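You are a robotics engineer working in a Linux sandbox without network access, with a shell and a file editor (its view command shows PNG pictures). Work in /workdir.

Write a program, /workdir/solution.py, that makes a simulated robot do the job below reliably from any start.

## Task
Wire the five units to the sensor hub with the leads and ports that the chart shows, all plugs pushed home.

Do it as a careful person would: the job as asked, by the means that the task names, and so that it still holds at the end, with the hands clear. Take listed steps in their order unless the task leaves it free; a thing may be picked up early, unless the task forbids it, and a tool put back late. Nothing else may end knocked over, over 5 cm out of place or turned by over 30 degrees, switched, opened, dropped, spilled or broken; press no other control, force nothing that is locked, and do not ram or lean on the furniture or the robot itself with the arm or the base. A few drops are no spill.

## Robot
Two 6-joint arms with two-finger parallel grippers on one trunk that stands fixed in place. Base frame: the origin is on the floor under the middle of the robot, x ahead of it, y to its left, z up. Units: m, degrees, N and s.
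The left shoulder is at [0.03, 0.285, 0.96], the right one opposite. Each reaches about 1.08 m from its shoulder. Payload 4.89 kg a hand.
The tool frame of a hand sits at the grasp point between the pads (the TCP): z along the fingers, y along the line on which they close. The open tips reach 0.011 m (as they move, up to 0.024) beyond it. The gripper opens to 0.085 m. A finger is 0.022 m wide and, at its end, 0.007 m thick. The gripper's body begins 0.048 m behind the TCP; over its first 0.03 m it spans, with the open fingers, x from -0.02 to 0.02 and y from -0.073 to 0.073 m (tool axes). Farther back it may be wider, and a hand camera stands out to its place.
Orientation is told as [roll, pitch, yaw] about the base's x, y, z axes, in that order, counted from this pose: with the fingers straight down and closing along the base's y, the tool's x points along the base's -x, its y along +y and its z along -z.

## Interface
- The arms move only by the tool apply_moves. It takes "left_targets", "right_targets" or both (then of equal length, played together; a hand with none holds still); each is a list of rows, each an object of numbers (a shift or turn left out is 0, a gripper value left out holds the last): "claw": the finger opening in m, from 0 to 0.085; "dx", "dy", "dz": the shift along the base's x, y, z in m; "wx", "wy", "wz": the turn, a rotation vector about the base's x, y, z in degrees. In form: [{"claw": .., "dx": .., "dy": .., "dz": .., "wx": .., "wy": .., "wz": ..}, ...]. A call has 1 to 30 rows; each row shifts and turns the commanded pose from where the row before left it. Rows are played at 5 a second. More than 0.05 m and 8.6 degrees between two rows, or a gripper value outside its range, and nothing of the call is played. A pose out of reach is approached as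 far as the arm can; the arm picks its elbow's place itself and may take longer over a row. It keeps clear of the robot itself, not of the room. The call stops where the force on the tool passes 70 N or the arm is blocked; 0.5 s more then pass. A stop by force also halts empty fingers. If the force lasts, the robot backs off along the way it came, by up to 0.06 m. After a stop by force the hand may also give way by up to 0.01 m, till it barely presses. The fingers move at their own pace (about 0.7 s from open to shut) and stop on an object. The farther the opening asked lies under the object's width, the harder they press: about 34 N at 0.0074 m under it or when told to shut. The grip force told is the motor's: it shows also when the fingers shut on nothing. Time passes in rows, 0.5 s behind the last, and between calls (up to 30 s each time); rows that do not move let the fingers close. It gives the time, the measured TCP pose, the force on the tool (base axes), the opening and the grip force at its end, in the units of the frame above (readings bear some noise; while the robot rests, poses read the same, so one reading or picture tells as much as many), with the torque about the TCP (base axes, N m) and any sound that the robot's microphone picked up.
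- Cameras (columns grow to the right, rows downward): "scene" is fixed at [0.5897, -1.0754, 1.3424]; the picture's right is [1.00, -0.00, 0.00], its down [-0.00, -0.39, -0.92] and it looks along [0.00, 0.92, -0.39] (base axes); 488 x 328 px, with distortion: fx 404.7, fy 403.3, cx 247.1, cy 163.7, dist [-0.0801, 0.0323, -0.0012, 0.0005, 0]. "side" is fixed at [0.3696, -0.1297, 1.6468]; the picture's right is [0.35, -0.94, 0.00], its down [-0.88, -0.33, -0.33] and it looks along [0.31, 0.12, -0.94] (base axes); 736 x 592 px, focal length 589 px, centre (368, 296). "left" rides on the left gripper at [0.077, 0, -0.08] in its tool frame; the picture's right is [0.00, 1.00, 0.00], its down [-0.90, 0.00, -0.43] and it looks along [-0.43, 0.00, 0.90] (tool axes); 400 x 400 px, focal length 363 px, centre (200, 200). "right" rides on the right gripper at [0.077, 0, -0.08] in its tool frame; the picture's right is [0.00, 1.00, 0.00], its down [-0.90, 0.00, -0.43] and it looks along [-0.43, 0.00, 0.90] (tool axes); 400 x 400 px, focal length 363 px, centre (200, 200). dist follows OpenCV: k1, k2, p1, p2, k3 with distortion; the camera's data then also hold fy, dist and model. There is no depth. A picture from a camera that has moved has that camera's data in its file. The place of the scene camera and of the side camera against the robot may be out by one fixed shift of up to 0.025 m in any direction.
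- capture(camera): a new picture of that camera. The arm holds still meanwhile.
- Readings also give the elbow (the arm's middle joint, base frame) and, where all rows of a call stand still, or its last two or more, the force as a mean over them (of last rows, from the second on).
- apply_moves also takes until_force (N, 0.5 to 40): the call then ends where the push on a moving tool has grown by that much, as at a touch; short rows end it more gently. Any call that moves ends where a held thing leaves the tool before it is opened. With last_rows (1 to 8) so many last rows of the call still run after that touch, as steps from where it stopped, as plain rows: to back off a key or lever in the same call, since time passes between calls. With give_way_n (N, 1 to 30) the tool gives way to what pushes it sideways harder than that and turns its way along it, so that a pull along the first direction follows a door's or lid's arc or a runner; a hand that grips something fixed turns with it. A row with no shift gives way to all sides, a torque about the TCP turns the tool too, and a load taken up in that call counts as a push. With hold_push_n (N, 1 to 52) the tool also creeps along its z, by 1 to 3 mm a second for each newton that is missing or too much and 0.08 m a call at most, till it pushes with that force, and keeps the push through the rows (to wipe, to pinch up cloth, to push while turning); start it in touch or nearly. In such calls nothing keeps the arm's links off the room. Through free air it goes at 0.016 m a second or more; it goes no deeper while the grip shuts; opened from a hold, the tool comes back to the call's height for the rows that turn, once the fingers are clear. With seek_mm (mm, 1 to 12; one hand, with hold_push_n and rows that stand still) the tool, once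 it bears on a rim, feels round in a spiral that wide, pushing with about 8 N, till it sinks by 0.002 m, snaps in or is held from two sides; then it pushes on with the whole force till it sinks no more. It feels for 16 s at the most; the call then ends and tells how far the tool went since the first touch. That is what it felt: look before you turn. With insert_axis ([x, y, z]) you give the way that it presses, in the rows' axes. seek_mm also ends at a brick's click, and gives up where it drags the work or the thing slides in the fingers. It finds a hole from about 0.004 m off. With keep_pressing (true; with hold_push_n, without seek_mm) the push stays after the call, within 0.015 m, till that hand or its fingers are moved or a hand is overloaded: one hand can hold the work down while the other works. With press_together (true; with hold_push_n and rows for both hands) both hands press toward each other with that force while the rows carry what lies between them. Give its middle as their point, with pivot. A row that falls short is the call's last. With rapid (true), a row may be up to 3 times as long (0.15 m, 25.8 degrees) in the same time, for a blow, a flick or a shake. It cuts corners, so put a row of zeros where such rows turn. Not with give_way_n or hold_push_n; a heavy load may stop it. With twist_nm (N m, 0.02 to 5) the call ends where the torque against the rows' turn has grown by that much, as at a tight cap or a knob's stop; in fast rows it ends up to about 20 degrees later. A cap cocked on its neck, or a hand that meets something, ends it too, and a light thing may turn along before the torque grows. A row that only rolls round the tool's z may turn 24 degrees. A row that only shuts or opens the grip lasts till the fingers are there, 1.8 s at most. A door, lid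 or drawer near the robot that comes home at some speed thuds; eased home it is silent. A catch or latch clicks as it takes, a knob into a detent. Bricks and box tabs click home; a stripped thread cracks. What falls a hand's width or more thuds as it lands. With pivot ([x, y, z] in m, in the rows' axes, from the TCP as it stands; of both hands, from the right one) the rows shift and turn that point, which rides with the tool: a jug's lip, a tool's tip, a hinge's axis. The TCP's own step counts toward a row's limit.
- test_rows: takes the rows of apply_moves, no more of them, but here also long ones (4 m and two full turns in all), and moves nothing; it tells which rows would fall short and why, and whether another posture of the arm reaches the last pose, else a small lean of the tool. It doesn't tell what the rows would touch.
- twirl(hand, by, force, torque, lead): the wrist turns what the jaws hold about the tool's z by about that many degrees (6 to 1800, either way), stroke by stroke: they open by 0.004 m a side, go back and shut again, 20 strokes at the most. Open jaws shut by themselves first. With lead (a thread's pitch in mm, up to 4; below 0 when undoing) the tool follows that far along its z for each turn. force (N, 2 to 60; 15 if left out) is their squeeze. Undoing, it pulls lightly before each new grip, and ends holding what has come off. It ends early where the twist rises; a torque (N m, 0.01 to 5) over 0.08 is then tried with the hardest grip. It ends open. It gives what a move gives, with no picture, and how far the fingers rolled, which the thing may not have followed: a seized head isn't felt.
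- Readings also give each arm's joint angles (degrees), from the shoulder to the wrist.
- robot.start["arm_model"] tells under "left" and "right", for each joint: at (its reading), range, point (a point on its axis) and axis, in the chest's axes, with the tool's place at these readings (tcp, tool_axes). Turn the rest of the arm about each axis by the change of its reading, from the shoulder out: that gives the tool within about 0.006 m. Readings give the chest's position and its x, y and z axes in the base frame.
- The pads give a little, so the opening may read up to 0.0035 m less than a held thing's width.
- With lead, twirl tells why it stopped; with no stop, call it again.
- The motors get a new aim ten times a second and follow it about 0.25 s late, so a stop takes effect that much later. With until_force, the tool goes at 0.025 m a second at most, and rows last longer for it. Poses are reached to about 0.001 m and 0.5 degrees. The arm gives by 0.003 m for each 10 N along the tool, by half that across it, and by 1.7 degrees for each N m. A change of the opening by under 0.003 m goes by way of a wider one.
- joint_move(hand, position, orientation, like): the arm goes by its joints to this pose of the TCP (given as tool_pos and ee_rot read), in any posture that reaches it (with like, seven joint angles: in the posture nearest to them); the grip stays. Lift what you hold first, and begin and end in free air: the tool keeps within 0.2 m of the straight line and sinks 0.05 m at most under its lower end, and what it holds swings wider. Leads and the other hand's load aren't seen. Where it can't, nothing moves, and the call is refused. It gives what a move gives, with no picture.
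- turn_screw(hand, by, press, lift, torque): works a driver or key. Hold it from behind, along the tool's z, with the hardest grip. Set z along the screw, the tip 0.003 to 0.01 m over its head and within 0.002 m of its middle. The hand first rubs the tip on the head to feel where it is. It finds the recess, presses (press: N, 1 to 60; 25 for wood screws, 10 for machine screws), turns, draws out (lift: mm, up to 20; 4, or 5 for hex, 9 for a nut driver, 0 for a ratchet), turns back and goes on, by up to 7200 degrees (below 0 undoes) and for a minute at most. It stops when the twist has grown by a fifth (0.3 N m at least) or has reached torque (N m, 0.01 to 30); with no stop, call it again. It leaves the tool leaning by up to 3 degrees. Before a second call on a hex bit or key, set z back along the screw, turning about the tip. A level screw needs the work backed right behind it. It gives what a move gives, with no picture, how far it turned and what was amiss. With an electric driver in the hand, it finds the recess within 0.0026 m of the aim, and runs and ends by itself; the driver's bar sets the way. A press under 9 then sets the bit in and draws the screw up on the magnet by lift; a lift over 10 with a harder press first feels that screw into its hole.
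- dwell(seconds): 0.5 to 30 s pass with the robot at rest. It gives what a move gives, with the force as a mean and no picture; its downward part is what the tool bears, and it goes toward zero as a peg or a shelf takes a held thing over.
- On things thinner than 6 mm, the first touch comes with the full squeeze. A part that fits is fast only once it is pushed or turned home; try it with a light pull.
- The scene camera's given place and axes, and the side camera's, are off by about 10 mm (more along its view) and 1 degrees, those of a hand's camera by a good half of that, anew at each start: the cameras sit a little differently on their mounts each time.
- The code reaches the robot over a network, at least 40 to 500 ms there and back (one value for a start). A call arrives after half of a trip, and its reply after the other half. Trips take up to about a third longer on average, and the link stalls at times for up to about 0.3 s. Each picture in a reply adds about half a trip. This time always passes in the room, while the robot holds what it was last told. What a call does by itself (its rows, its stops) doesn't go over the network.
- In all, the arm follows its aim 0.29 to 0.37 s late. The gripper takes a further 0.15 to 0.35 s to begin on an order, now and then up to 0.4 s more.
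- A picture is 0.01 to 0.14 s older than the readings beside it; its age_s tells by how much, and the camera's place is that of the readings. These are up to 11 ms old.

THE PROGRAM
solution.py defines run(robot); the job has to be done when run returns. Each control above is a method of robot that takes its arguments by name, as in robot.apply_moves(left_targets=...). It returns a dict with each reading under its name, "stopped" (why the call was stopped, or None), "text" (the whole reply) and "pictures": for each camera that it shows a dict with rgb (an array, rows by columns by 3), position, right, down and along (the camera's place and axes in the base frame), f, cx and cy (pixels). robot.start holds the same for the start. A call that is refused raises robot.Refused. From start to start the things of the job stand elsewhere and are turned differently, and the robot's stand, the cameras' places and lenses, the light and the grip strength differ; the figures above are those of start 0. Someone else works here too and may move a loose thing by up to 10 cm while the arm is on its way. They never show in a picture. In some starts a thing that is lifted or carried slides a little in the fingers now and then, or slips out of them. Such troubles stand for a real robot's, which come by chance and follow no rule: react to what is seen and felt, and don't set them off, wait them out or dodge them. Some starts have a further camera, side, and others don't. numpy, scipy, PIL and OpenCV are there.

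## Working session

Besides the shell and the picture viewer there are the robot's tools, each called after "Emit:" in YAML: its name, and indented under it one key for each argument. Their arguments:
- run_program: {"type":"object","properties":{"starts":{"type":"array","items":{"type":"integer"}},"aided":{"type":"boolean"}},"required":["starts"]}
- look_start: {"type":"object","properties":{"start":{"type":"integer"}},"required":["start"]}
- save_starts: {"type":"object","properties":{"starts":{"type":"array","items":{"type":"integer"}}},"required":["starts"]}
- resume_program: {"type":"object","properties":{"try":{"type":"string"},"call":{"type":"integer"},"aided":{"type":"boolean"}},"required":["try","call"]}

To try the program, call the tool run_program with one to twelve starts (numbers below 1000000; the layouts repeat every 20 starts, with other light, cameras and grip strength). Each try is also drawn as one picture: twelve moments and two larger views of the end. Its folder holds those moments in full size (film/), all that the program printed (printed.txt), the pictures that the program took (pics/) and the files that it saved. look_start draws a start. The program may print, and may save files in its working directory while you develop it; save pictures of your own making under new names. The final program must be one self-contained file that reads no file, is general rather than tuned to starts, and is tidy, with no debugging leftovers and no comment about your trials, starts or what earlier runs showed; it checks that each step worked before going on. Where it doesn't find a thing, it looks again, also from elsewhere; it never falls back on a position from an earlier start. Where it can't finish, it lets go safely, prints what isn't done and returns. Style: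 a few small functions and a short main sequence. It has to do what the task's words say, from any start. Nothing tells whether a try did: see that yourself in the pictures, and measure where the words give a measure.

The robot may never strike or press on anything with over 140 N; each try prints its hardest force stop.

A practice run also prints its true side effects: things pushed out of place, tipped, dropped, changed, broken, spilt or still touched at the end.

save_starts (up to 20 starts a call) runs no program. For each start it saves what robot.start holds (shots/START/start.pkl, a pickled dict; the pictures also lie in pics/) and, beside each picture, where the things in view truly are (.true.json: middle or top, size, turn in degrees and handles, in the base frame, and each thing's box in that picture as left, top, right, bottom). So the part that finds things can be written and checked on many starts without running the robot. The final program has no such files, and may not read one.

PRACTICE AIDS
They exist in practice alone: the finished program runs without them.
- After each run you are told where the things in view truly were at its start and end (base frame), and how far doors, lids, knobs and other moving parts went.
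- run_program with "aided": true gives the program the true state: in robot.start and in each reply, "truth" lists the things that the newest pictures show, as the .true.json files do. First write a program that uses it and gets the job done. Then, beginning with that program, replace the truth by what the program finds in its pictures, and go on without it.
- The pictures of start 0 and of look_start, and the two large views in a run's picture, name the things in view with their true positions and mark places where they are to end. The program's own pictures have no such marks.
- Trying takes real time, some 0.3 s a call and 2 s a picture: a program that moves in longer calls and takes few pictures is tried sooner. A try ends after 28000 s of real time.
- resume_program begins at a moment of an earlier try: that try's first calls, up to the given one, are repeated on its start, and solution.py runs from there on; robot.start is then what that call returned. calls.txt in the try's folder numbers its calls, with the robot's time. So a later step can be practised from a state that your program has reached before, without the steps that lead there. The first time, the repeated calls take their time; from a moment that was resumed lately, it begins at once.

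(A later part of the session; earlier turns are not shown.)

Emit:
run_program:
  starts: [82,83,85,86,91,92,94,97,80,87,89,93]

```text
start 82: the program ran to its end; ended at 766 s after 335 calls; force stops 0; side effects: none; picture: runs/015_start82/film.png
truly, at the start (base frame, m): green lead middle [0.424, 0.089, 0.743]; green plug middle [0.472, 0.184, 0.747], turned -41.0 degrees; green plug middle [0.513, 0.149, 0.747], turned -41.0 degrees; red lead middle [0.499, 0.032, 0.743]; red plug middle [0.546, 0.129, 0.747], turned -40.0 degrees; red plug middle [0.587, 0.094, 0.747], turned -40.0 degrees; white lead middle [0.784, -0.291, 0.743]; white plug middle [0.825, -0.192, 0.747], turned -36.0 degrees; white plug middle [0.868, -0.224, 0.747], turned -36.0 degrees; blue lead middle [0.703, -0.148, 0.743]; blue plug middle [0.789, -0.084, 0.747], turned -68.0 degrees; blue plug middle [0.809, -0.135, 0.747], turned -68.0 degrees; yellow lead middle [0.605, -0.132, 0.743]; yellow plug middle [0.601, -0.026, 0.747], turned -13.0 degrees; yellow plug middle [0.654, -0.037, 0.747], turned -13.0 degrees; wiring chart middle [0.865, 0.186, 0.873], turned -45.0 degrees
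truly, at the end (base frame, m): green lead middle [0.54, 0.094, 0.76]; green plug middle [0.54, 0.226, 0.78], turned -45.0 degrees; green plug middle [0.67, 0.095, 0.78], turned -45.0 degrees; red lead middle [0.591, 0.043, 0.76]; red plug middle [0.593, 0.172, 0.78], turned -45.0 degrees; red plug middle [0.721, 0.045, 0.78], turned -45.0 degrees; white lead middle [0.765, -0.121, 0.763]; white plug middle [0.747, 0.019, 0.78], turned -45.0 degrees; white plug middle [0.904, -0.139, 0.78], turned -45.0 degrees; blue lead middle [0.713, -0.068, 0.762]; blue plug middle [0.696, 0.07, 0.78], turned -45.0 degrees; blue plug middle [0.851, -0.086, 0.78], turned -45.0 degrees; yellow lead middle [0.661, -0.016, 0.759]; yellow plug middle [0.645, 0.121, 0.78], turned -45.0 degrees; yellow plug middle [0.798, -0.033, 0.78], turned -45.0 degrees

start 83: the program ran to its end; ended at 633 s after 311 calls; force stops 0; side effects: none; picture: runs/015_start83/film.png
truly, at the start (base frame, m): green lead middle [0.389, 0.008, 0.743]; green plug middle [0.445, 0.099, 0.747], turned -46.0 degrees; green plug middle [0.482, 0.06, 0.747], turned -46.0 degrees; red lead middle [0.511, -0.002, 0.744]; red plug middle [0.575, 0.085, 0.747], turned -49.0 degrees; red plug middle [0.61, 0.04, 0.747], turned -55.0 degrees; white lead middle [0.787, -0.244, 0.743]; white plug middle [0.814, -0.14, 0.747], turned -29.0 degrees; white plug middle [0.861, -0.166, 0.747], turned -29.0 degrees; blue lead middle [0.711, -0.16, 0.743]; blue plug middle [0.748, -0.06, 0.747], turned -35.0 degrees; blue plug middle [0.792, -0.09, 0.747], turned -35.0 degrees; yellow lead middle [0.573, -0.029, 0.743]; yellow plug middle [0.667, 0.021, 0.747], turned -77.0 degrees; yellow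 plug middle [0.68, -0.031, 0.747], turned -77.0 degrees; wiring chart middle [0.863, 0.184, 0.873], turned -44.0 degrees
truly, at the end (base frame, m): green lead middle [0.54, 0.095, 0.76]; green plug middle [0.54, 0.226, 0.78], turned -45.0 degrees; green plug middle [0.67, 0.096, 0.78], turned -45.0 degrees; red lead middle [0.591, 0.043, 0.76]; red plug middle [0.593, 0.173, 0.78], turned -45.0 degrees; red plug middle [0.721, 0.045, 0.78], turned -45.0 degrees; white lead middle [0.765, -0.122, 0.765]; white plug middle [0.747, 0.019, 0.78], turned -45.0 degrees; white plug middle [0.905, -0.139, 0.78], turned -45.0 degrees; blue lead middle [0.713, -0.068, 0.764]; blue plug middle [0.696, 0.07, 0.78], turned -45.0 degrees; blue plug middle [0.851, -0.086, 0.78], turned -45.0 degrees; yellow lead middle [0.66, -0.016, 0.763]; yellow plug middle [0.645, 0.121, 0.78], turned -45.0 degrees; yellow plug middle [0.798, -0.033, 0.78], turned -45.0 degrees

start 85: the program ran to its end; ended at 667 s after 330 calls; force stops 0; side effects: none; picture: runs/015_start85/film.png
truly, at the start (base frame, m): green lead middle [0.536, 0.01, 0.743]; green plug middle [0.536, 0.113, 0.747], turned -19.0 degrees; green plug middle [0.598, 0.105, 0.747], turned -23.0 degrees; red lead middle [0.553, -0.027, 0.745]; red plug middle [0.646, 0.026, 0.747], turned -70.0 degrees; red plug middle [0.653, -0.003, 0.747], turned -64.0 degrees; white lead middle [0.84, -0.224, 0.743]; white plug middle [0.889, -0.128, 0.747], turned -41.0 degrees; white plug middle [0.929, -0.163, 0.747], turned -41.0 degrees; blue lead middle [0.777, -0.131, 0.743]; blue plug middle [0.827, -0.036, 0.747], turned -42.0 degrees; blue plug middle [0.867, -0.073, 0.747], turned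 -42.0 degrees; yellow lead middle [0.665, -0.103, 0.743]; yellow plug middle [0.736, -0.023, 0.747], turned -56.0 degrees; yellow plug middle [0.766, -0.068, 0.747], turned -56.0 degrees
truly, at the end (base frame, m): green lead middle [0.61, 0.094, 0.761]; green plug middle [0.611, 0.225, 0.779], turned -45.0 degrees; green plug middle [0.741, 0.095, 0.78], turned -45.0 degrees; red lead middle [0.662, 0.043, 0.76]; red plug middle [0.664, 0.173, 0.78], turned -45.0 degrees; red plug middle [0.792, 0.045, 0.78], turned -45.0 degrees; white lead middle [0.836, -0.122, 0.764]; white plug middle [0.818, 0.019, 0.78], turned -44.0 degrees; white plug middle [0.975, -0.139, 0.78], turned -45.0 degrees; blue lead middle [0.784, -0.069, 0.763]; blue plug middle [0.767, 0.07, 0.78], turned -45.0 degrees; blue plug middle [0.922, -0.086, 0.779], turned -45.0 degrees; yellow lead middle [0.731, -0.017, 0.763]; yellow plug middle [0.716, 0.121, 0.78], turned -45.0 degrees; yellow plug middle [0.869, -0.033, 0.78], turned -45.0 degrees

start 86: the program ran to its end; ended at 800 s after 387 calls; force stops 0; side effects: none; picture: runs/015_start86/film.png
truly, at the start (base frame, m): green lead middle [0.434, 0.033, 0.743]; green plug middle [0.508, 0.112, 0.747], turned -57.0 degrees; green plug middle [0.537, 0.066, 0.747], turned -57.0 degrees; red lead middle [0.515, -0.058, 0.743]; red plug middle [0.592, 0.017, 0.747], turned -60.0 degrees; red plug middle [0.619, -0.03, 0.747], turned -60.0 degrees; white lead middle [0.686, -0.286, 0.743]; white plug middle [0.777, -0.229, 0.747], turned -72.0 degrees; white plug middle [0.793, -0.28, 0.747], turned -72.0 degrees; blue lead middle [0.728, -0.226, 0.749]; blue plug middle [0.759, -0.126, 0.747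], turned -31.0 degrees; blue plug middle [0.805, -0.154, 0.747], turned -31.0 degrees; yellow lead middle [0.642, -0.15, 0.743]; yellow plug middle [0.681, -0.05, 0.747], turned -36.0 degrees; yellow plug middle [0.725, -0.082, 0.747], turned -36.0 degrees; wiring chart middle [0.858, 0.111, 0.873], turned -44.0 degrees
truly, at the end (base frame, m): green lead middle [0.539, 0.024, 0.762]; green plug middle [0.54, 0.155, 0.78], turned -45.0 degrees; green plug middle [0.67, 0.025, 0.78], turned -45.0 degrees; red lead middle [0.591, -0.029, 0.761]; red plug middle [0.593, 0.102, 0.78], turned -45.0 degrees; red plug middle [0.721, -0.026, 0.78], turned -45.0 degrees; white lead middle [0.765, -0.192, 0.765]; white plug middle [0.747, -0.052, 0.78], turned -45.0 degrees; white plug middle [0.905, -0.209, 0.78], turned -45.0 degrees; blue lead middle [0.713, -0.138, 0.764]; blue plug middle [0.696, -0.001, 0.78], turned -45.0 degrees; blue plug middle [0.851, -0.156, 0.78], turned -45.0 degrees; yellow lead middle [0.66, -0.088, 0.765]; yellow plug middle [0.645, 0.05, 0.78], turned -45.0 degrees; yellow plug middle [0.798, -0.103, 0.78], turned -45.0 degrees

start 91: the program ran to its end; ended at 787 s after 324 calls; force stops 0; side effects: none; picture: runs/015_start91/film.png
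truly, at the start (base frame, m): green lead middle [0.46, 0.087, 0.743]; green plug middle [0.542, 0.157, 0.747], turned -64.0 degrees; green plug middle [0.565, 0.108, 0.747], turned -64.0 degrees; red lead middle [0.586, 0.028, 0.743]; red plug middle [0.672, 0.092, 0.747], turned -68.0 degrees; red plug middle [0.692, 0.042, 0.747], turned -68.0 degrees; white lead middle [0.811, -0.234, 0.743]; white plug middle [0.856, -0.137, 0.747], turned -40.0 degrees; white plug middle [0.898, -0.171, 0.747], turned -40.0 degrees; blue lead middle [0.744, -0.124, 0.743]; blue plug middle [0.799, -0.035, 0.747], turned -44.0 degrees; blue plug middle [0.839, -0.071, 0.747], turned -49.0 degrees; yellow lead middle [0.669, -0.081, 0.743]; yellow plug middle [0.723, 0.012, 0.747], turned -45.0 degrees; yellow plug middle [0.761, -0.027, 0.747], turned -45.0 degrees; wiring chart middle [0.935, 0.186, 0.873], turned -45.0 degrees
truly, at the end (base frame, m): green lead middle [0.611, 0.095, 0.76]; green plug middle [0.611, 0.226, 0.78], turned -45.0 degrees; green plug middle [0.741, 0.096, 0.78], turned -46.0 degrees; red lead middle [0.661, 0.043, 0.76]; red plug middle [0.664, 0.173, 0.78], turned -45.0 degrees; red plug middle [0.792, 0.044, 0.779], turned -45.0 degrees; white lead middle [0.835, -0.121, 0.764]; white plug middle [0.818, 0.019, 0.78], turned -45.0 degrees; white plug middle [0.975, -0.139, 0.78], turned -45.0 degrees; blue lead middle [0.783, -0.068, 0.763]; blue plug middle [0.767, 0.07, 0.78], turned -45.0 degrees; blue plug middle [0.922, -0.086, 0.78], turned -45.0 degrees; yellow lead middle [0.731, -0.017, 0.763]; yellow plug middle [0.716, 0.121, 0.78], turned -45.0 degrees; yellow plug middle [0.869, -0.033, 0.78], turned -45.0 degrees

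start 92: the program ran to its end; ended at 719 s after 372 calls; force stops 0; side effects: none; picture: runs/015_start92/film.png
truly, at the start (base frame, m): green lead middle [0.406, 0.023, 0.744]; green plug middle [0.473, 0.108, 0.747], turned -54.0 degrees; green plug middle [0.505, 0.063, 0.747], turned -51.0 degrees; red lead middle [0.48, 0.008, 0.743]; red plug middle [0.575, 0.057, 0.747], turned -77.0 degrees; red plug middle [0.587, 0.004, 0.747], turned -77.0 degrees; white lead middle [0.603, -0.242, 0.742]; white plug middle [0.681, -0.168, 0.748], turned -61.0 degrees; white plug middle [0.707, -0.216, 0.747], turned -61.0 degrees; blue lead middle [0.679, -0.18, 0.751]; blue plug middle [0.719, -0.109, 0.747], turned -19.0 degrees; blue plug middle [0.77, -0.128, 0.747], turned -20.0 degrees; yellow lead middle [0.606, -0.056, 0.743]; yellow plug middle [0.632, 0.05, 0.747], turned -34.0 degrees; yellow plug middle [0.677, 0.02, 0.747], turned -34.0 degrees; teal t-shirt middle [1.019, -0.429, 0.77]
truly, at the end (base frame, m): green lead middle [0.541, 0.094, 0.76]; green plug middle [0.54, 0.226, 0.78], turned -45.0 degrees; green plug middle [0.67, 0.096, 0.78], turned -45.0 degrees; red lead middle [0.591, 0.042, 0.761]; red plug middle [0.594, 0.173, 0.78], turned -45.0 degrees; red plug middle [0.721, 0.045, 0.78], turned -45.0 degrees; white lead middle [0.764, -0.12, 0.76]; white plug middle [0.747, 0.019, 0.78], turned -44.0 degrees; white plug middle [0.904, -0.138, 0.78], turned -48.0 degrees; blue lead middle [0.71, -0.064, 0.771]; blue plug middle [0.696, 0.07, 0.78], turned -45.0 degrees; blue plug middle [0.851, -0.086, 0.78], turned -45.0 degrees; yellow lead middle [0.662, -0.02, 0.764]; yellow plug middle [0.645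, 0.121, 0.78], turned -45.0 degrees; yellow plug middle [0.798, -0.033, 0.78], turned -45.0 degrees

start 94: the program ran to its end; ended at 598 s after 304 calls; force stops 0; side effects: none; picture: runs/015_start94/film.png
truly, at the start (base frame, m): green lead middle [0.456, 0.056, 0.743]; green plug middle [0.501, 0.153, 0.747], turned -40.0 degrees; green plug middle [0.543, 0.119, 0.747], turned -40.0 degrees; red lead middle [0.536, -0.025, 0.743]; red plug middle [0.568, 0.078, 0.747], turned -32.0 degrees; red plug middle [0.614, 0.049, 0.747], turned -32.0 degrees; white lead middle [0.659, -0.29, 0.742]; white plug middle [0.726, -0.207, 0.747], turned -53.0 degrees; white plug middle [0.758, -0.25, 0.747], turned -53.0 degrees; blue lead middle [0.707, -0.151, 0.743]; blue plug middle [0.777, -0.071, 0.747], turned -56.0 degrees; blue plug middle [0.807, -0.115, 0.747], turned -56.0 degrees; yellow lead middle [0.618, -0.107, 0.743]; yellow plug middle [0.637, -0.002, 0.747], turned -25.0 degrees; yellow plug middle [0.686, -0.025, 0.747], turned -25.0 degrees; wiring chart middle [0.866, 0.182, 0.873], turned -47.0 degrees
truly, at the end (base frame, m): green lead middle [0.54, 0.095, 0.76]; green plug middle [0.54, 0.226, 0.78], turned -45.0 degrees; green plug middle [0.67, 0.096, 0.78], turned -45.0 degrees; red lead middle [0.591, 0.043, 0.76]; red plug middle [0.593, 0.173, 0.78], turned -45.0 degrees; red plug middle [0.721, 0.045, 0.78], turned -45.0 degrees; white lead middle [0.766, -0.121, 0.76]; white plug middle [0.747, 0.019, 0.78], turned -45.0 degrees; white plug middle [0.904, -0.139, 0.78], turned -45.0 degrees; blue lead middle [0.713, -0.069, 0.766]; blue plug middle [0.696, 0.07, 0.78], turned -45.0 degrees;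 blue plug middle [0.851, -0.086, 0.78], turned -45.0 degrees; yellow lead middle [0.66, -0.017, 0.764]; yellow plug middle [0.645, 0.121, 0.78], turned -45.0 degrees; yellow plug middle [0.798, -0.032, 0.78], turned -45.0 degrees

start 97: the program ran to its end; ended at 657 s after 317 calls; force stops 0; side effects: none; picture: runs/015_start97/film.png
truly, at the start (base frame, m): green lead middle [0.438, -0.003, 0.743]; green plug middle [0.506, 0.081, 0.747], turned -53.0 degrees; green plug middle [0.538, 0.038, 0.747], turned -53.0 degrees; red lead middle [0.611, -0.127, 0.743]; red plug middle [0.614, -0.021, 0.747], turned -12.0 degrees; red plug middle [0.667, -0.033, 0.747], turned -12.0 degrees; white lead middle [0.749, -0.354, 0.743]; white plug middle [0.839, -0.296, 0.747], turned -72.0 degrees; white plug middle [0.856, -0.347, 0.747], turned -72.0 degrees; blue lead middle [0.742, -0.236, 0.743]; blue plug middle [0.793, -0.142, 0.747], turned -43.0 degrees; blue plug middle [0.833, -0.179, 0.747], turned -43.0 degrees; yellow lead middle [0.651, -0.219, 0.743]; yellow plug middle [0.653, -0.112, 0.747], turned -16.0 degrees; yellow plug middle [0.705, -0.127, 0.747], turned -16.0 degrees; wiring chart middle [0.9, 0.079, 0.873], turned -45.0 degrees
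truly, at the end (base frame, m): green lead middle [0.575, -0.012, 0.762]; green plug middle [0.576, 0.12, 0.78], turned -45.0 degrees; green plug middle [0.706, -0.011, 0.78], turned -45.0 degrees; red lead middle [0.624, -0.061, 0.76]; red plug middle [0.629, 0.066, 0.78], turned -45.0 degrees; red plug middle [0.757, -0.062, 0.78], turned -45.0 degrees; white lead middle [0.8, -0.228, 0.764]; white plug middle [0.782, -0.087, 0.78], turned -45.0 degrees; white plug middle [0.94, -0.245, 0.78], turned -45.0 degrees; blue lead middle [0.748, -0.174, 0.764]; blue plug middle [0.731, -0.036, 0.78], turned -45.0 degrees; blue plug middle [0.887, -0.192, 0.78], turned -45.0 degrees; yellow lead middle [0.695, -0.123, 0.763]; yellow plug middle [0.68, 0.015, 0.78], turned -45.0 degrees; yellow plug middle [0.834, -0.139, 0.78], turned -45.0 degrees

start 80: the program ran to its end; ended at 700 s after 368 calls; force stops 0; side effects: none; picture: runs/015_start80/film.png
truly, at the start (base frame, m): green lead middle [0.422, 0.099, 0.743]; green plug middle [0.498, 0.175, 0.747], turned -59.0 degrees; green plug middle [0.525, 0.128, 0.747], turned -59.0 degrees; red lead middle [0.529, 0.006, 0.744]; red plug middle [0.573, 0.113, 0.747], turned -31.0 degrees; red plug middle [0.598, 0.073, 0.748], turned -26.0 degrees; white lead middle [0.778, -0.264, 0.743]; white plug middle [0.797, -0.158, 0.747], turned -24.0 degrees; white plug middle [0.846, -0.18, 0.747], turned -24.0 degrees; blue lead middle [0.621, -0.13, 0.743]; blue plug middle [0.707, -0.066, 0.747], turned -68.0 degrees; blue plug middle [0.727, -0.116, 0.747], turned -68.0 degrees; yellow lead middle [0.605, -0.015, 0.744]; yellow plug middle [0.682, 0.058, 0.747], turned -60.0 degrees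; yellow plug middle [0.709, 0.012, 0.747], turned -62.0 degrees; wiring chart middle [0.895, 0.218, 0.873], turned -46.0 degrees
truly, at the end (base frame, m): green lead middle [0.575, 0.129, 0.762]; green plug middle [0.576, 0.261, 0.78], turned -45.0 degrees; green plug middle [0.706, 0.131, 0.78], turned -45.0 degrees; red lead middle [0.628, 0.075, 0.76]; red plug middle [0.629, 0.207, 0.78], turned -41.0 degrees; red plug middle [0.756, 0.08, 0.78], turned -48.0 degrees; white lead middle [0.8, -0.086, 0.763]; white plug middle [0.782, 0.054, 0.78], turned -45.0 degrees; white plug middle [0.94, -0.103, 0.78], turned -45.0 degrees; blue lead middle [0.749, -0.032, 0.759]; blue plug middle [0.731, 0.105, 0.78], turned -45.0 degrees; blue plug middle [0.887, -0.05, 0.78], turned -45.0 degrees; yellow lead middle [0.696, 0.018, 0.764]; yellow plug middle [0.68, 0.156, 0.78], turned -45.0 degrees; yellow plug middle [0.834, 0.003, 0.779], turned -45.0 degrees

start 87: the program ran to its end; ended at 622 s after 315 calls; force stops 0; side effects: none; picture: runs/015_start87/film.png
truly, at the start (base frame, m): green lead middle [0.457, 0.162, 0.743]; green plug middle [0.529, 0.241, 0.747], turned -57.0 degrees; green plug middle [0.559, 0.196, 0.747], turned -57.0 degrees; red lead middle [0.546, 0.009, 0.744]; red plug middle [0.563, 0.12, 0.747], turned -22.0 degrees; red plug middle [0.607, 0.089, 0.747], turned -18.0 degrees; white lead middle [0.802, -0.271, 0.743]; white plug middle [0.827, -0.167, 0.747], turned -28.0 degrees; white plug middle [0.875, -0.192, 0.747], turned -28.0 degrees; blue lead middle [0.688, -0.093, 0.743]; blue plug middle [0.76, -0.014, 0.747], turned -57.0 degrees; blue plug middle [0.789, -0.059, 0.747], turned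 -57.0 degrees; yellow lead middle [0.63, -0.006, 0.744]; yellow plug middle [0.705, 0.07, 0.747], turned -57.0 degrees; yellow plug middle [0.733, 0.024, 0.747], turned -61.0 degrees; wiring chart middle [0.905, 0.225, 0.873], turned -45.0 degrees
truly, at the end (base frame, m): green lead middle [0.576, 0.129, 0.761]; green plug middle [0.576, 0.261, 0.78], turned -45.0 degrees; green plug middle [0.706, 0.131, 0.78], turned -45.0 degrees; red lead middle [0.625, 0.08, 0.761]; red plug middle [0.629, 0.208, 0.78], turned -45.0 degrees; red plug middle [0.757, 0.08, 0.78], turned -45.0 degrees; white lead middle [0.801, -0.086, 0.763]; white plug middle [0.782, 0.054, 0.779], turned -45.0 degrees; white plug middle [0.94, -0.103, 0.78], turned -45.0 degrees; blue lead middle [0.748, -0.033, 0.763]; blue plug middle [0.731, 0.105, 0.78], turned -45.0 degrees; blue plug middle [0.887, -0.05, 0.78], turned -45.0 degrees; yellow lead middle [0.694, 0.019, 0.759]; yellow plug middle [0.681, 0.155, 0.78], turned -42.0 degrees; yellow plug middle [0.833, 0.003, 0.78], turned -48.0 degrees

start 89: the program ran to its end; ended at 1263 s after 585 calls; force stops 0; side effects: none; picture: runs/015_start89/film.png
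truly, at the start (base frame, m): green lead middle [0.466, 0.031, 0.743]; green plug middle [0.476, 0.138, 0.747], turned -20.0 degrees; green plug middle [0.527, 0.119, 0.747], turned -20.0 degrees; red lead middle [0.565, -0.012, 0.743]; red plug middle [0.604, 0.088, 0.747], turned -36.0 degrees; red plug middle [0.648, 0.057, 0.747], turned -36.0 degrees; white lead middle [0.763, -0.172, 0.744]; white plug middle [0.855, -0.113, 0.747], turned -71.0 degrees; white plug middle [0.86, -0.15, 0.747], turned -58.0 degrees; blue lead middle [0.736, -0.107, 0.744]; blue plug middle [0.773, -0.001, 0.747], turned -33.0 degrees; blue plug middle [0.819, -0.044, 0.747], turned -36.0 degrees; yellow lead middle [0.621, -0.081, 0.743]; yellow plug middle [0.691, 0.001, 0.747], turned -55.0 degrees; yellow plug middle [0.721, -0.043, 0.747], turned -53.0 degrees
truly, at the end (base frame, m): green lead middle [0.575, 0.13, 0.759]; green plug middle [0.576, 0.261, 0.78], turned -45.0 degrees; green plug middle [0.706, 0.131, 0.78], turned -45.0 degrees; red lead middle [0.626, 0.078, 0.761]; red plug middle [0.629, 0.208, 0.78], turned -45.0 degrees; red plug middle [0.757, 0.08, 0.78], turned -45.0 degrees; white lead middle [0.842, -0.067, 0.774]; white plug middle [0.784, 0.051, 0.78], turned -35.0 degrees; white plug middle [0.939, -0.103, 0.78], turned -48.0 degrees; blue lead middle [0.83, -0.047, 0.787]; blue plug middle [0.886, -0.05, 0.781], turned 133.0 degrees; blue plug middle [0.924, -0.092, 0.75], turned -19.0 degrees; yellow lead middle [0.696, 0.019, 0.761]; yellow plug middle [0.68, 0.156, 0.78], turned -45.0 degrees; yellow plug middle [0.834, 0.003, 0.78], turned -45.0 degrees
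Not done: these leads are not plugged in at both ends: blue

start 93: the program ran to its end; ended at 1771 s after 916 calls; force stops 0; side effects: none; picture: runs/015_start93/film.png
truly, at the start (base frame, m): green lead middle [0.5, 0.035, 0.746]; green plug middle [0.489, 0.141, 0.747], turned -9.0 degrees; green plug middle [0.547, 0.134, 0.748], turned -14.0 degrees; red lead middle [0.514, 0.051, 0.76]; red plug middle [0.594, 0.114, 0.747], turned -98.0 degrees; red plug middle [0.619, 0.068, 0.748], turned 8.0 degrees; white lead middle [0.846, -0.222, 0.743]; white plug middle [0.859, -0.115, 0.747], turned -22.0 degrees; white plug middle [0.909, -0.135, 0.747], turned -22.0 degrees; blue lead middle [0.724, -0.187, 0.743]; blue plug middle [0.732, -0.081, 0.747], turned -19.0 degrees; blue plug middle [0.783, -0.099, 0.747], turned -19.0 degrees; yellow lead middle [0.686, -0.072, 0.743]; yellow plug middle [0.72, 0.029, 0.747], turned -34.0 degrees; yellow plug middle [0.765, -0.001, 0.747], turned -34.0 degrees; wiring chart middle [0.9, 0.221, 0.873], turned -45.0 degrees
truly, at the end (base frame, m): green lead middle [0.58, 0.123, 0.785]; green plug middle [0.576, 0.261, 0.78], turned -45.0 degrees; green plug middle [0.706, 0.131, 0.78], turned -45.0 degrees; red lead middle [0.579, 0.086, 0.769]; red plug middle [0.629, 0.208, 0.779], turned -130.0 degrees; red plug middle [0.627, -0.022, 0.75], turned -62.0 degrees; white lead middle [0.798, -0.082, 0.762]; white plug middle [0.782, 0.054, 0.78], turned -45.0 degrees; white plug middle [0.94, -0.103, 0.78], turned -45.0 degrees; blue lead middle [0.742, -0.026, 0.762]; blue plug middle [0.731, 0.105, 0.78], turned -45.0 degrees; blue plug middle [0.886, -0.05, 0.78], turned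 -48.0 degrees; yellow lead middle [0.686, 0.026, 0.78]; yellow plug middle [0.68, 0.156, 0.78], turned -45.0 degrees; yellow plug middle [0.831, 0.001, 0.78], turned -47.0 degrees
Not done: these leads are not plugged in at both ends: red
```

```bash
cd /workdir; cp -r src src_015; python3 summ.py 015 | sed 's/SHORTc[0-9]*\[[^]]*\]/S/g'
```

```text
015_start80 | BLUE: P@42 t C4@61 h s1 C8@78 h | YELLOW: crowded crowded | RED: C1@113 h s1 crowded s1 | GREEN: s1 C0@150 h s0 s0 | RED: s1 C5@189 h | GREEN: s1 C3@210 h | YELLOW: P@230 t P@248 t crowded C7@269 h s1 crowded C2@287+15 h | WHITE: P@305 t C9@326 h s1 C6@344 h | INSPECT@357 ok END 699.5 n=10
015_start82 | YELLOW: P@44 t C2@63 h s1 C7@81 h | GREEN: P@102 t C0@121 h s1 C3@138 h | RED: P@157 t C1@176 h s1 C5@193 h | BLUE: P@215 t C8@237 h s1 C4@256 h | WHITE: P@273 t C9@292 h s1 C6@310 h | INSPECT@323 ok END 765.6 n=10
015_start83 | GREEN: C0@45 h s1 C3@62 h | RED: P@83 t C1@102 h s1 C5@121 h | YELLOW: P@142 t C2@161 h s1 C7@179 h | BLUE: P@198 t C8@217 h s1 C4@234 h | WHITE: P@249 t C9@268 h s1 C6@285 h | INSPECT@298 ok END 632.6 n=10
015_start85 | RED: P@42 t C1@61 h s1 C5@80 h | GREEN: P@99 t C0@119 h s1 C3@137 h | YELLOW: P@156 t C2@175 h s1 C7@193 h | BLUE: P@212 t C8@233 h s1 C4@250 h | WHITE: S P@266 t S S C9@287 h S s1 C6@305 h | INSPECT@318 ok END 666.5 n=10
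015_start86 | BLUE: P@47 t crowded C8@71 F1 P@79 t C4@100 h s1 C8@117 h | RED: P@139 t crowded C5@161 h s1 C1@180 h | GREEN: P@200 t C0@221 h s1 C3@239 h | YELLOW: P@262 t C2@285 h s1 C7@305 h | WHITE: P@321 t C9@342 h s1 C6@360 h | INSPECT@375 ok END 800.1 n=10
015_start87 | YELLOW: s3 S C2@46 h s1 S C7@64 h | GREEN: P@87 t C0@107 h s1 C3@124 h | RED: P@143 t C1@162 h s1 C5@182 h | BLUE: P@201 t C4@220 h s1 C8@238 h | WHITE: S P@254 t C9@273 h s1 C6@291 h | INSPECT@304 ok END 621.8 n=10
015_start89 S | GREEN: P@43 t C0@63 h s1 C3@80 h | YELLOW: P@99 t crowded C7@122 h s1 crowded C2@142+5 h | WHITE: S C9@165 h s1 S C6@183 h | RED: P@203 t C1@223 h s1 C5@241 h | BLUE: P@256 t P@274 t crowded crowded C8@295+15 F1 | BLUE: P@306 t P@323 t crowded crowded C8@345+25 h S S s1 NOGRASP s1 | BLUE: s1 NOGRASP s1 P@372 s1 NOGRASP s1 P@376 s1 NOGRASP s1 | BLUE: s1 NOGRASP s1 P@384 s1 NOGRASP s1 P@388 s1 NOGRASP s1 | BLUE: s1 NOGRASP s1 P@396 s1 NOGRASP s1 P@400 s1 NOGRASP s1 | BLUE: s1 NOGRASP s1 P@408 s1 NOGRASP s1 P@412 s1 NOGRASP s1 | BLUE: s1 NOGRASP s1 P@420 s1 NOGRASP s1 P@424 s1 NOGRASP s1 | BLUE: s1 NOGRASP s1 P@432 s1 NOGRASP s1 P@436 s1 NOGRASP s1 | BLUE: s1 NOGRASP s1 P@444 s1 NOGRASP s1 P@448 s1 NOGRASP s1 | BLUE: s1 NOGRASP s1 P@456 s1 NOGRASP s1 P@460 s1 NOGRASP s1 | BLUE: s1 NOGRASP s1 P@468 s1 NOGRASP s1 P@472 s1 NOGRASP s1 | BLUE: s1 NOGRASP s1 P@480 s1 NOGRASP s1 P@484 s1 NOGRASP s1 | BLUE: s1 NOGRASP s1 P@492 s1 NOGRASP s1 P@496 s1 NOGRASP s1 | BLUE: s1 NOGRASP s1 P@504 s1 NOGRASP s1 P@508 s1 NOGRASP s1 | BLUE: s1 NOGRASP s1 P@516 s1 NOGRASP s1 P@520 s1 NOGRASP s1 | BLUE: s1 NOGRASP s1 P@528 s1 NOGRASP s1 P@532 s1 NOGRASP s1 | BLUE: s1 NOGRASP s1 P@540 s1 NOGRASP s1 P@544 s1 NOGRASP s1 | BLUE: s1 NOGRASP s1 P@552 s1 NOGRASP s1 P@556 s1 NOGRASP s1 | BLUE: s1 NOGRASP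 s1 P@564 s1 NOGRASP s1 P@568 s1 NOGRASP s1 | BLUE: s1 NOGRASP s1 P@576 s
015_start91 S | GREEN: P@42 t C0@61 h s1 crowded C3@78+5 h | RED: P@98 t C1@117 h s1 C5@134 h | YELLOW: P@153 t C2@172 h s1 C7@189 h | BLUE: P@208 t C4@228 h s1 C8@245 h | WHITE: P@261 t S C9@282 h S s1 C6@300 h | INSPECT@313 ok END 787.0 n=10
015_start92 | WHITE: crowded NOGRASP | GREEN: P@58 t C0@79 h s1 NOGRASP s1 P@102 t s1 C3@122 h | WHITE: crowded NOGRASP C6@148+5 h s1 C9@167 h | RED: P@188 t C1@208 h s1 C5@227 h | YELLOW: P@247 t C2@268 h s1 C7@288 h SEEK | BLUE: P@306 t C8@326 h s1 crowded C4@345+25 h | INSPECT@360 ok END 719.3 n=10
015_start93 | YELLOW: P@41 t C7@60 h s1 C2@77 h | GREEN: C0@98 h s1 S C3@116 h | RED: P@135 P@139 C1@145 h s1 crowded C5@162+55 F1 HEARD pop c170 s1 | INSPECT@171 2.0/0.17 ok | YELLOW: s1 crowded C2@189+15 h | RED: s1 crowded C5@211+50 F1 HEARD pop c219 s1 | INSPECT@220 1.8/0.17 2.4/0.87 ok | BLUE: P@236 t C8@255 h s1 C4@272 h | WHITE: S P@292 t C9@311 h s1 C6@329 h | YELLOW: s1 crowded C2@350+20 h | RED: s1 crowded C5@368+55 F1 HEARD pop c376 s1 | INSPECT@377 1.4/0.87 0.8/0.22 ok | YELLOW: s1 S NOGRASP s1 P@394 t s1 C7@413 h | RED: s1 crowded C5@430+40 F1 HEARD pop c438 s1 | INSPECT@439 1.8/0.17 ok | YELLOW: s1 C2@453 h | RED: s1 crowded C5@470+35 F1 HEARD pop c478 s1 | INSPECT@479 1.0/0.18 2.6/0.86 ok | YELLOW: s1 crowded C2@493+30 h | RED: s1 crowded C5@511+40 F1 HEARD pop c519 s1 | INSPECT@520 2.8/0.87 1.2/0.22 ok | YELLOW: s1 NOGRASP s1 P@534 t s1 S NOGRASP s1 P@558 t HEARD pop c573 s1 | INSPECT@575 2.4/0.87 ok 1.8/0.17 ok | BLUE: s1 C4@593 h | YELLOW: s1 S C7@615 h | RED: s1 crowded C5@634+35 F1 HEARD pop c642 s1 | INSPECT@643 1.4/0.17 ok | YELLOW: s1 crowded C2@657+50 F1 HEARD pop c666 s1 | INSPECT@668 1.2/0.86 3.2/0.81 2.2/0.16 ok | GREEN: P@684 t P@701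 t HEARD pop c712 | INSPECT@718 ok | RED: s1 crowded C5@737+55 BADHOLD F2 s1 NOGRASP s1 P@758 t GONE F2 s1 NOGRASP s1 P@771 t GONE F2 s1 NOGRASP s1 | GREEN: crowded S C0@795 
015_start94 | WHITE: C9@44 h s1 C6@61 h | GREEN: P@80 t C0@99 h s1 C3@117 h | RED: P@137 t C1@157 h s1 C5@174 h | YELLOW: P@193 t C2@212 h s1 C7@229 h | BLUE: P@244 t C8@263 h s1 C4@280 h | INSPECT@293 ok END 598.3 n=10
015_start97 | RED: P@41 t C1@60 h s1 C5@77 h | GREEN: P@96 t C0@115 h s1 C3@132 h | YELLOW: P@151 t C2@170 h s1 C7@187 h | BLUE: P@206 t C4@225 h s1 C8@242 h | WHITE: P@257 t C9@276 h s1 C6@293 h | INSPECT@306 ok END 656.8 n=10
```

```bash
cd /workdir && python3 show.py 015_89:37,39,160,200,256,274,289,295,297,306,323,339,345,347,353,366,372 && echo ok
```

```text
ok
```

View /workdir/v/a.png

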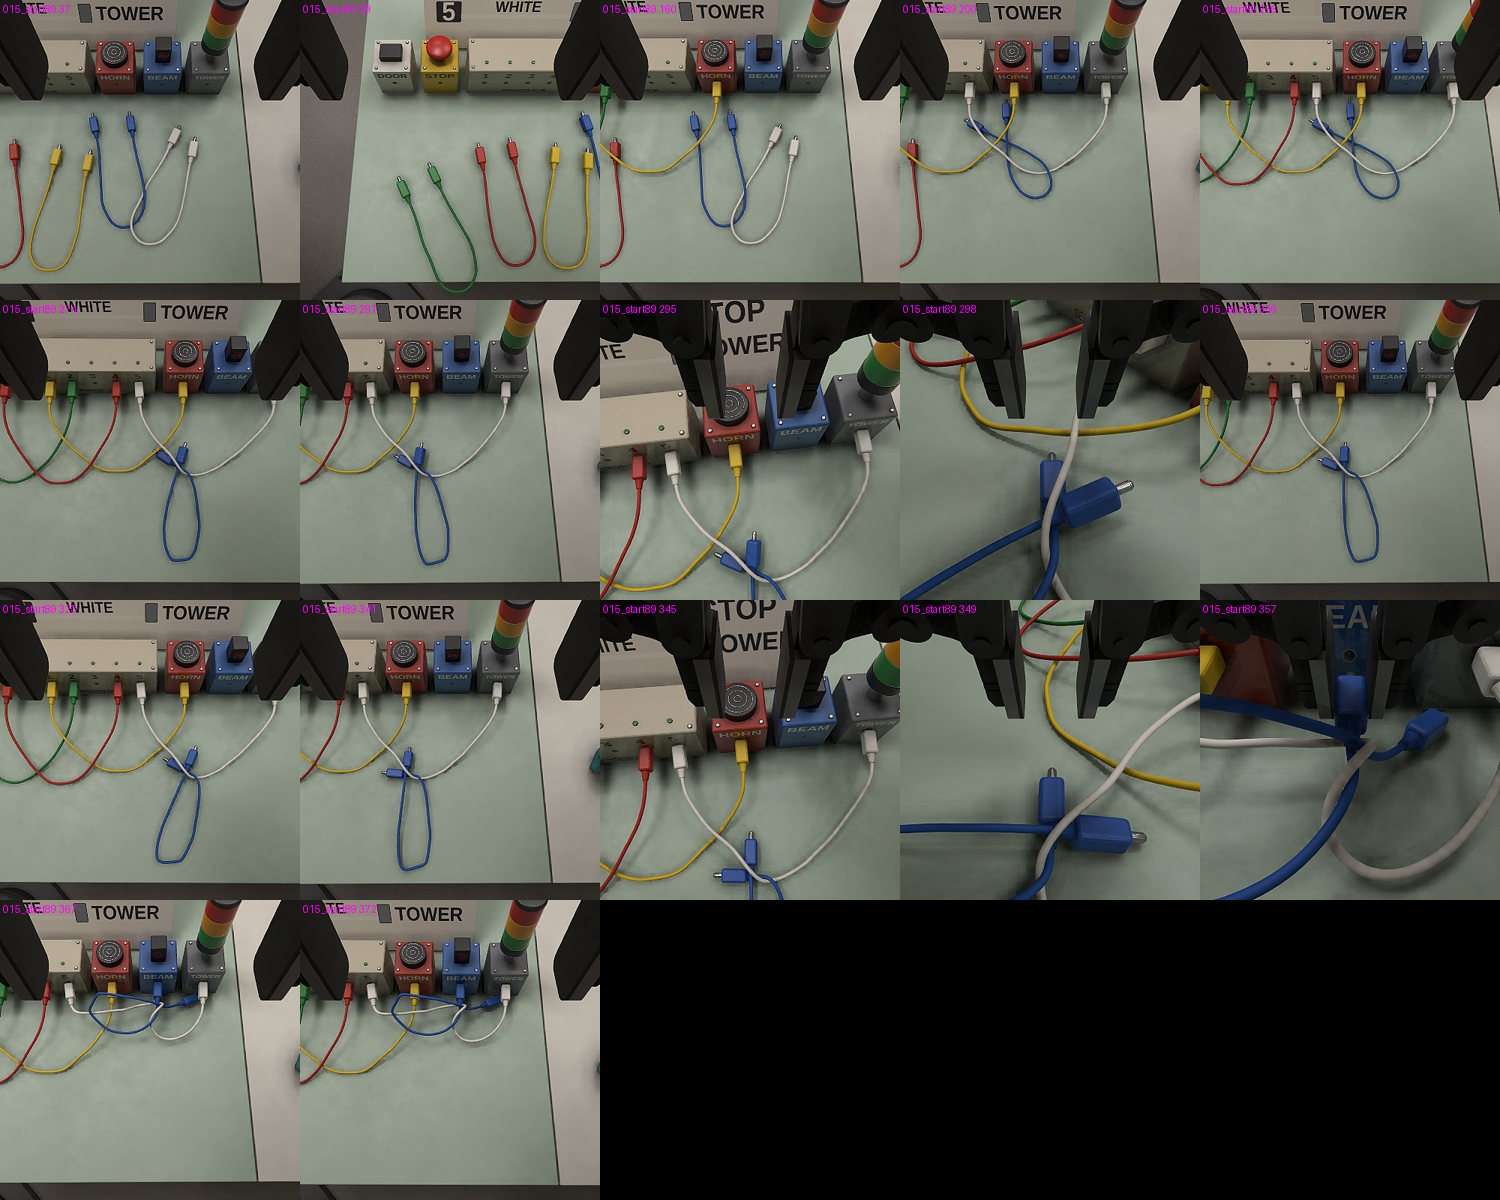

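```bash
cd /workdir && python3 show.py 015_93:37,94,98,108,113,116,126,133,135,137,139,141,143,145,147,153,159,162,164,171 && echo ok; awk 'index($0,"c116] connect"){c=110} c>0{print; c--}' runs/015_start93/log.txt | grep -v lying | cut -c1-200
```

```text
ok
  [222s c116] connect B green [-0.0619, 0.14, 0.007, -14.0, 0.0] 0 3
    [222s c116] take_plug B green [-0.0619, 0.14, 0.007, -14.0, 0.0] 0
      mv c118 to [-0.0717, 0.1424, 0.0777] err [-0.1  0.4  0.5] att [-14.   15.   -0.2] F [ 0.3  0.1 -0.1] op 0.0231  
      still_there V119 green [-0.0619, 0.14, 0.007, -14.0, 0.0] = True
      mv c120 to [-0.0717, 0.1424, 0.0277] err [-0.6 -0.2 -0.6] att [-13.9  15.2   0.3] F [ 0.7 -0.6  0.1] op 0.0231  
      grip c121 0.0065 -> 0.014 26.8 F [-0.2 -0.9 -0.1]  
    = H
    mv c122 to [-0.0722, 0.1426, 0.1002] err [0.7 0.5 0.4] att [-13.9  15.   -0.1] F [-0.6 -0.1  0.5] op 0.014  
    [235s c122] insert B H 3
      mv c123 to [-0.0656, 0.036, 0.1002] err [ 0.3 -0.4 -0.2] att [-0.2 15.2  0.2] F [0.4 1.2 0.3] op 0.014  
      mv c124 to [-0.0476, 0.036, 0.0602] err [ 0.2  0.  -0.5] att [-0.1 15.4  0. ] F [ 0.1 -0.2 -0.3] op 0.014  
      gripped_plug V125 [-0.0367, 0.036, 0.0395, -0.1111, 0.1998] = ([-0.0367, 0.0357, 0.0396, -0.1111, 0.1998] 0.8578)
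      recheck H = True
      mv c126 to [-0.0397, 0.0363, 0.0601] err [ 0.1  0.1 -0.1] att [-0.1 15.4  0. ] F [ 0.8 -0.1  0.2] op 0.014  
      [242s c126] push_home H [-0.013, 0.036, 0.04, 0.0, 0.0]
        mv c127 to [-0.0157, 0.0364, 0.06] err [-8.1  0.6  0.3] att [ 0.1 14.8 -0.3] F [-1.3 -0.1 -0.1] op 0.014 snap stopped in row 8 (right hand): the force on the tool changed by as much as was ask
      = True
    = True
    grip c128 0.023 -> 0.0227 0.1 F [0.9 0.8 0.8]  
  = True
= None
overlap B V133 blue = (False inf)
overlap B V131 red = (False inf)
overlap B V133 white = (False inf)
next_lead B (yellow green) = red
[254s c133] wire_lead B red
  search B red = (V135 [[-0.1048, 0.0961, 0.007, 318.3333, 0.0], [-0.1277, 0.0644, 0.007, 309.0, 0.0]])
  overlap B V135 red = (False inf)
  open_place B V135 red [[-0.1048, 0.0961, 0.007, 318.3333, 0.0], [-0.1277, 0.0644, 0.007, 309.0, 0.0]] = ([-0.2, 0.0703, 0.007] 56.33)
  [258s c135] drag B V135 red [[-0.1048, 0.0961, 0.007, 318.3333, 0.0], [-0.1277, 0.0644, 0.007, 309.0, 0.0]] [-0.2, 0.0703, 0.007] 56.33
  = None
  search B red = (V139 [[-0.1047, 0.0958, 0.007, 318.3333, 0.0], [-0.1279, 0.0651, 0.007, 309.0, 0.0]])
  overlap B V139 red = (False inf)
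  open_place B V139 red [[-0.1047, 0.0958, 0.007, 318.3333, 0.0], [-0.1279, 0.0651, 0.007, 309.0, 0.0]] = ([-0.2, 0.0705, 0.007] 56.33)
  [267s c139] drag B V139 red [[-0.1047, 0.0958, 0.007, 318.3333, 0.0], [-0.1279, 0.0651, 0.007, 309.0, 0.0]] [-0.2, 0.0705, 0.007] 56.33
  = None
  search B red = (V143 [[-0.1043, 0.0959, 0.007, 318.3333, 0.0], [-0.1273, 0.0642, 0.007, 309.0, 0.0]])
  overlap B V143 red = (False inf)
  run_up V145 red [-0.1051, 0.0965, 0.007, -41.6667, 0.0] = 0
  within_grasp B red [-0.1043, 0.0959, 0.007, 318.3333, 0.0] = ([-0.1051, 0.0965, 0.007, -41.6667, 0.0] 0)
  [282s c145] connect B red [-0.1051, 0.0965, 0.007, -41.6667, 0.0] 0 1
    [282s c145] take_plug B red [-0.1051, 0.0965, 0.007, -41.6667, 0.0] 0
      mv c147 to [-0.1126, 0.1033, 0.0777] err [ 0.1 -0.7  0.6] att [-41.6  14.9   0.1] F [ 0.2  0.6 -0.4] op 0.0223  
      still_there V148 red [-0.1051, 0.0965, 0.007, -41.6667, 0.0] = True
      mv c149 to [-0.1126, 0.1033, 0.0277] err [-0.1  0.7 -0.5] att [-41.6  14.9   0.1] F [ 0.4  0.  -0.6] op 0.0223  
      grip c150 0.0065 -> 0.0141 26.1 F [ 0.4 -0.5  0. ]  
    = H
    mv c151 to [-0.113, 0.1036, 0.1002] err [-0.5  0.1 -0.7] att [-42.   15.   -0.3] F [-0.4 -0.3 -0.5] op 0.0141  
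    [294s c151] insert B H 1
      mv c152 to [-0.0656, 0.145, 0.1002] err [ 0.1 -0.4  1. ] att [ 0.3 14.9  0.2] F [ 0.3  0.8 -0.5] op 0.0141  
      mv c153 to [-0.0479, 0.145, 0.0603] err [-0.2  0.1 -0.7] att [-0.1 15.  -0.1] F [ 0.8 -0.8 -0.1] op 0.0141  
      gripped_plug V154 [-0.0374, 0.145, 0.0394, -0.137, 0.1] = ([-0.0373, 0.1445, 0.0397, -0.137, 0.1] 0.8865)
      recheck H = True
      mv c155 to [-0.0401, 0.1456, 0.06] err [ 0.3  0.7 -0.3] att [-0.1 15.  -0.1] F [-0.2 -0.1 -0.1] op 0.0141  
      [302s c155] push_home H [-0.0133, 0.145, 0.0401, 0.0, 0.0]
        mv c156 to [-0.0161, 0.1462, 0.0597] err [-8.3 -0.5  0. ] att [-0.  14.3  0. ] F [-1.3  0.2  0.2] op 0.0141 snap stopped in row 7 (right hand): the force on the tool changed by as much as was 
      = True
    = True
    grip c157 0.023 -> 0.0227 0.1 F [-0.2 -0.2  0.9]  
    mv c158 to [-0.024, 0.1456, 0.1298] err [ 0.2  0.4 -0.4] att [-0.  14.7  0. ] F [ 0.1 -0.6  0.6] op 0.0227  
  = True
  search B red = (V160 [[-0.1187, 0.0518, 0.007, 297.6667, 0.0]])
  overlap B V160 red = (False inf)
  run_up V162 red [-0.1197, 0.0525, 0.007, -62.3333, 0.0] = 0.055
  within_grasp B red [-0.1187, 0.0518, 0.007, 297.6667, 0.0] = ([-0.1197, 0.0525, 0.007, -62.3333, 0.0] 0.055)
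  [315s c162] connect B red [-0.1197, 0.0525, 0.007, -62.3333, 0.0] 0.055 5
    [315s c162] take_plug B red [-0.1197, 0.0525, 0.007, -62.3333, 0.0] 0.055
      mv c164 to [-0.0988, 0.0127, 0.08] err [ 0.9 -1.3 -0.4] att [-62.5  15.2   0.1] F [ 0.1  0.3 -0.2] op 0.0234  
      still_there V165 red [-0.1197, 0.0525, 0.007, -62.3333, 0.0] = True
      mv c166 to [-0.0988, 0.0127, 0.03] err [-0.7  0.2 -0.2] att [-62.5  15.2   0.1] F [-0.2  0.6 -1.1] op 0.0234  
      mv c167 to [-0.1243, 0.0614, 0.03] err [ 6.3 -8.6  1. ] att [-62.   14.9   0.1] F [ 2.2 -1.2  0.8] op 0.0229  stopped in row 11 (right hand): the force on the tool changed by as much as was aske
      grip c168 0.023 -> 0.0229 0.0 F [ 2.5 -1.6  0.7]  
      mv c169 to [-0.118, 0.0521, 0.1008] err [-0.2 -0.8 -1.4] att [-61.9  14.9   0.1] F [ 2.8 -0.6 -1.1] op 0.0229  
    = None
  = False
  HEARD pop c170
  search B red = (V171 [[-0.1224, 0.0463, 0.007, 286.0, 0.0]])
  overlap B V171 red = (False inf)
= None
[333s c171] inspect_ports B
  seating V173 [-0.0131, 0.072, 0.0401, 0.0, 0.0] = (0.002 0.169)
  seating V175 [-0.0129, -0.145, 0.0401, 0.0, 0.0] = (0.0004 0.8562)
  seating V177 [-0.013, 0.22, 0.0397, 0.0, 0.0] = (0.0002 0.8555)
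  seating V179 [-0.013, 0.036, 0.04, 0.0, 0.0] = (0 0.8522)
  seating V173 [-0.0133, 0.145, 0.0401, 0.0, 0.0] = (0.001 0.8969)
= None
overlap B V185 yellow = (True inf)
```

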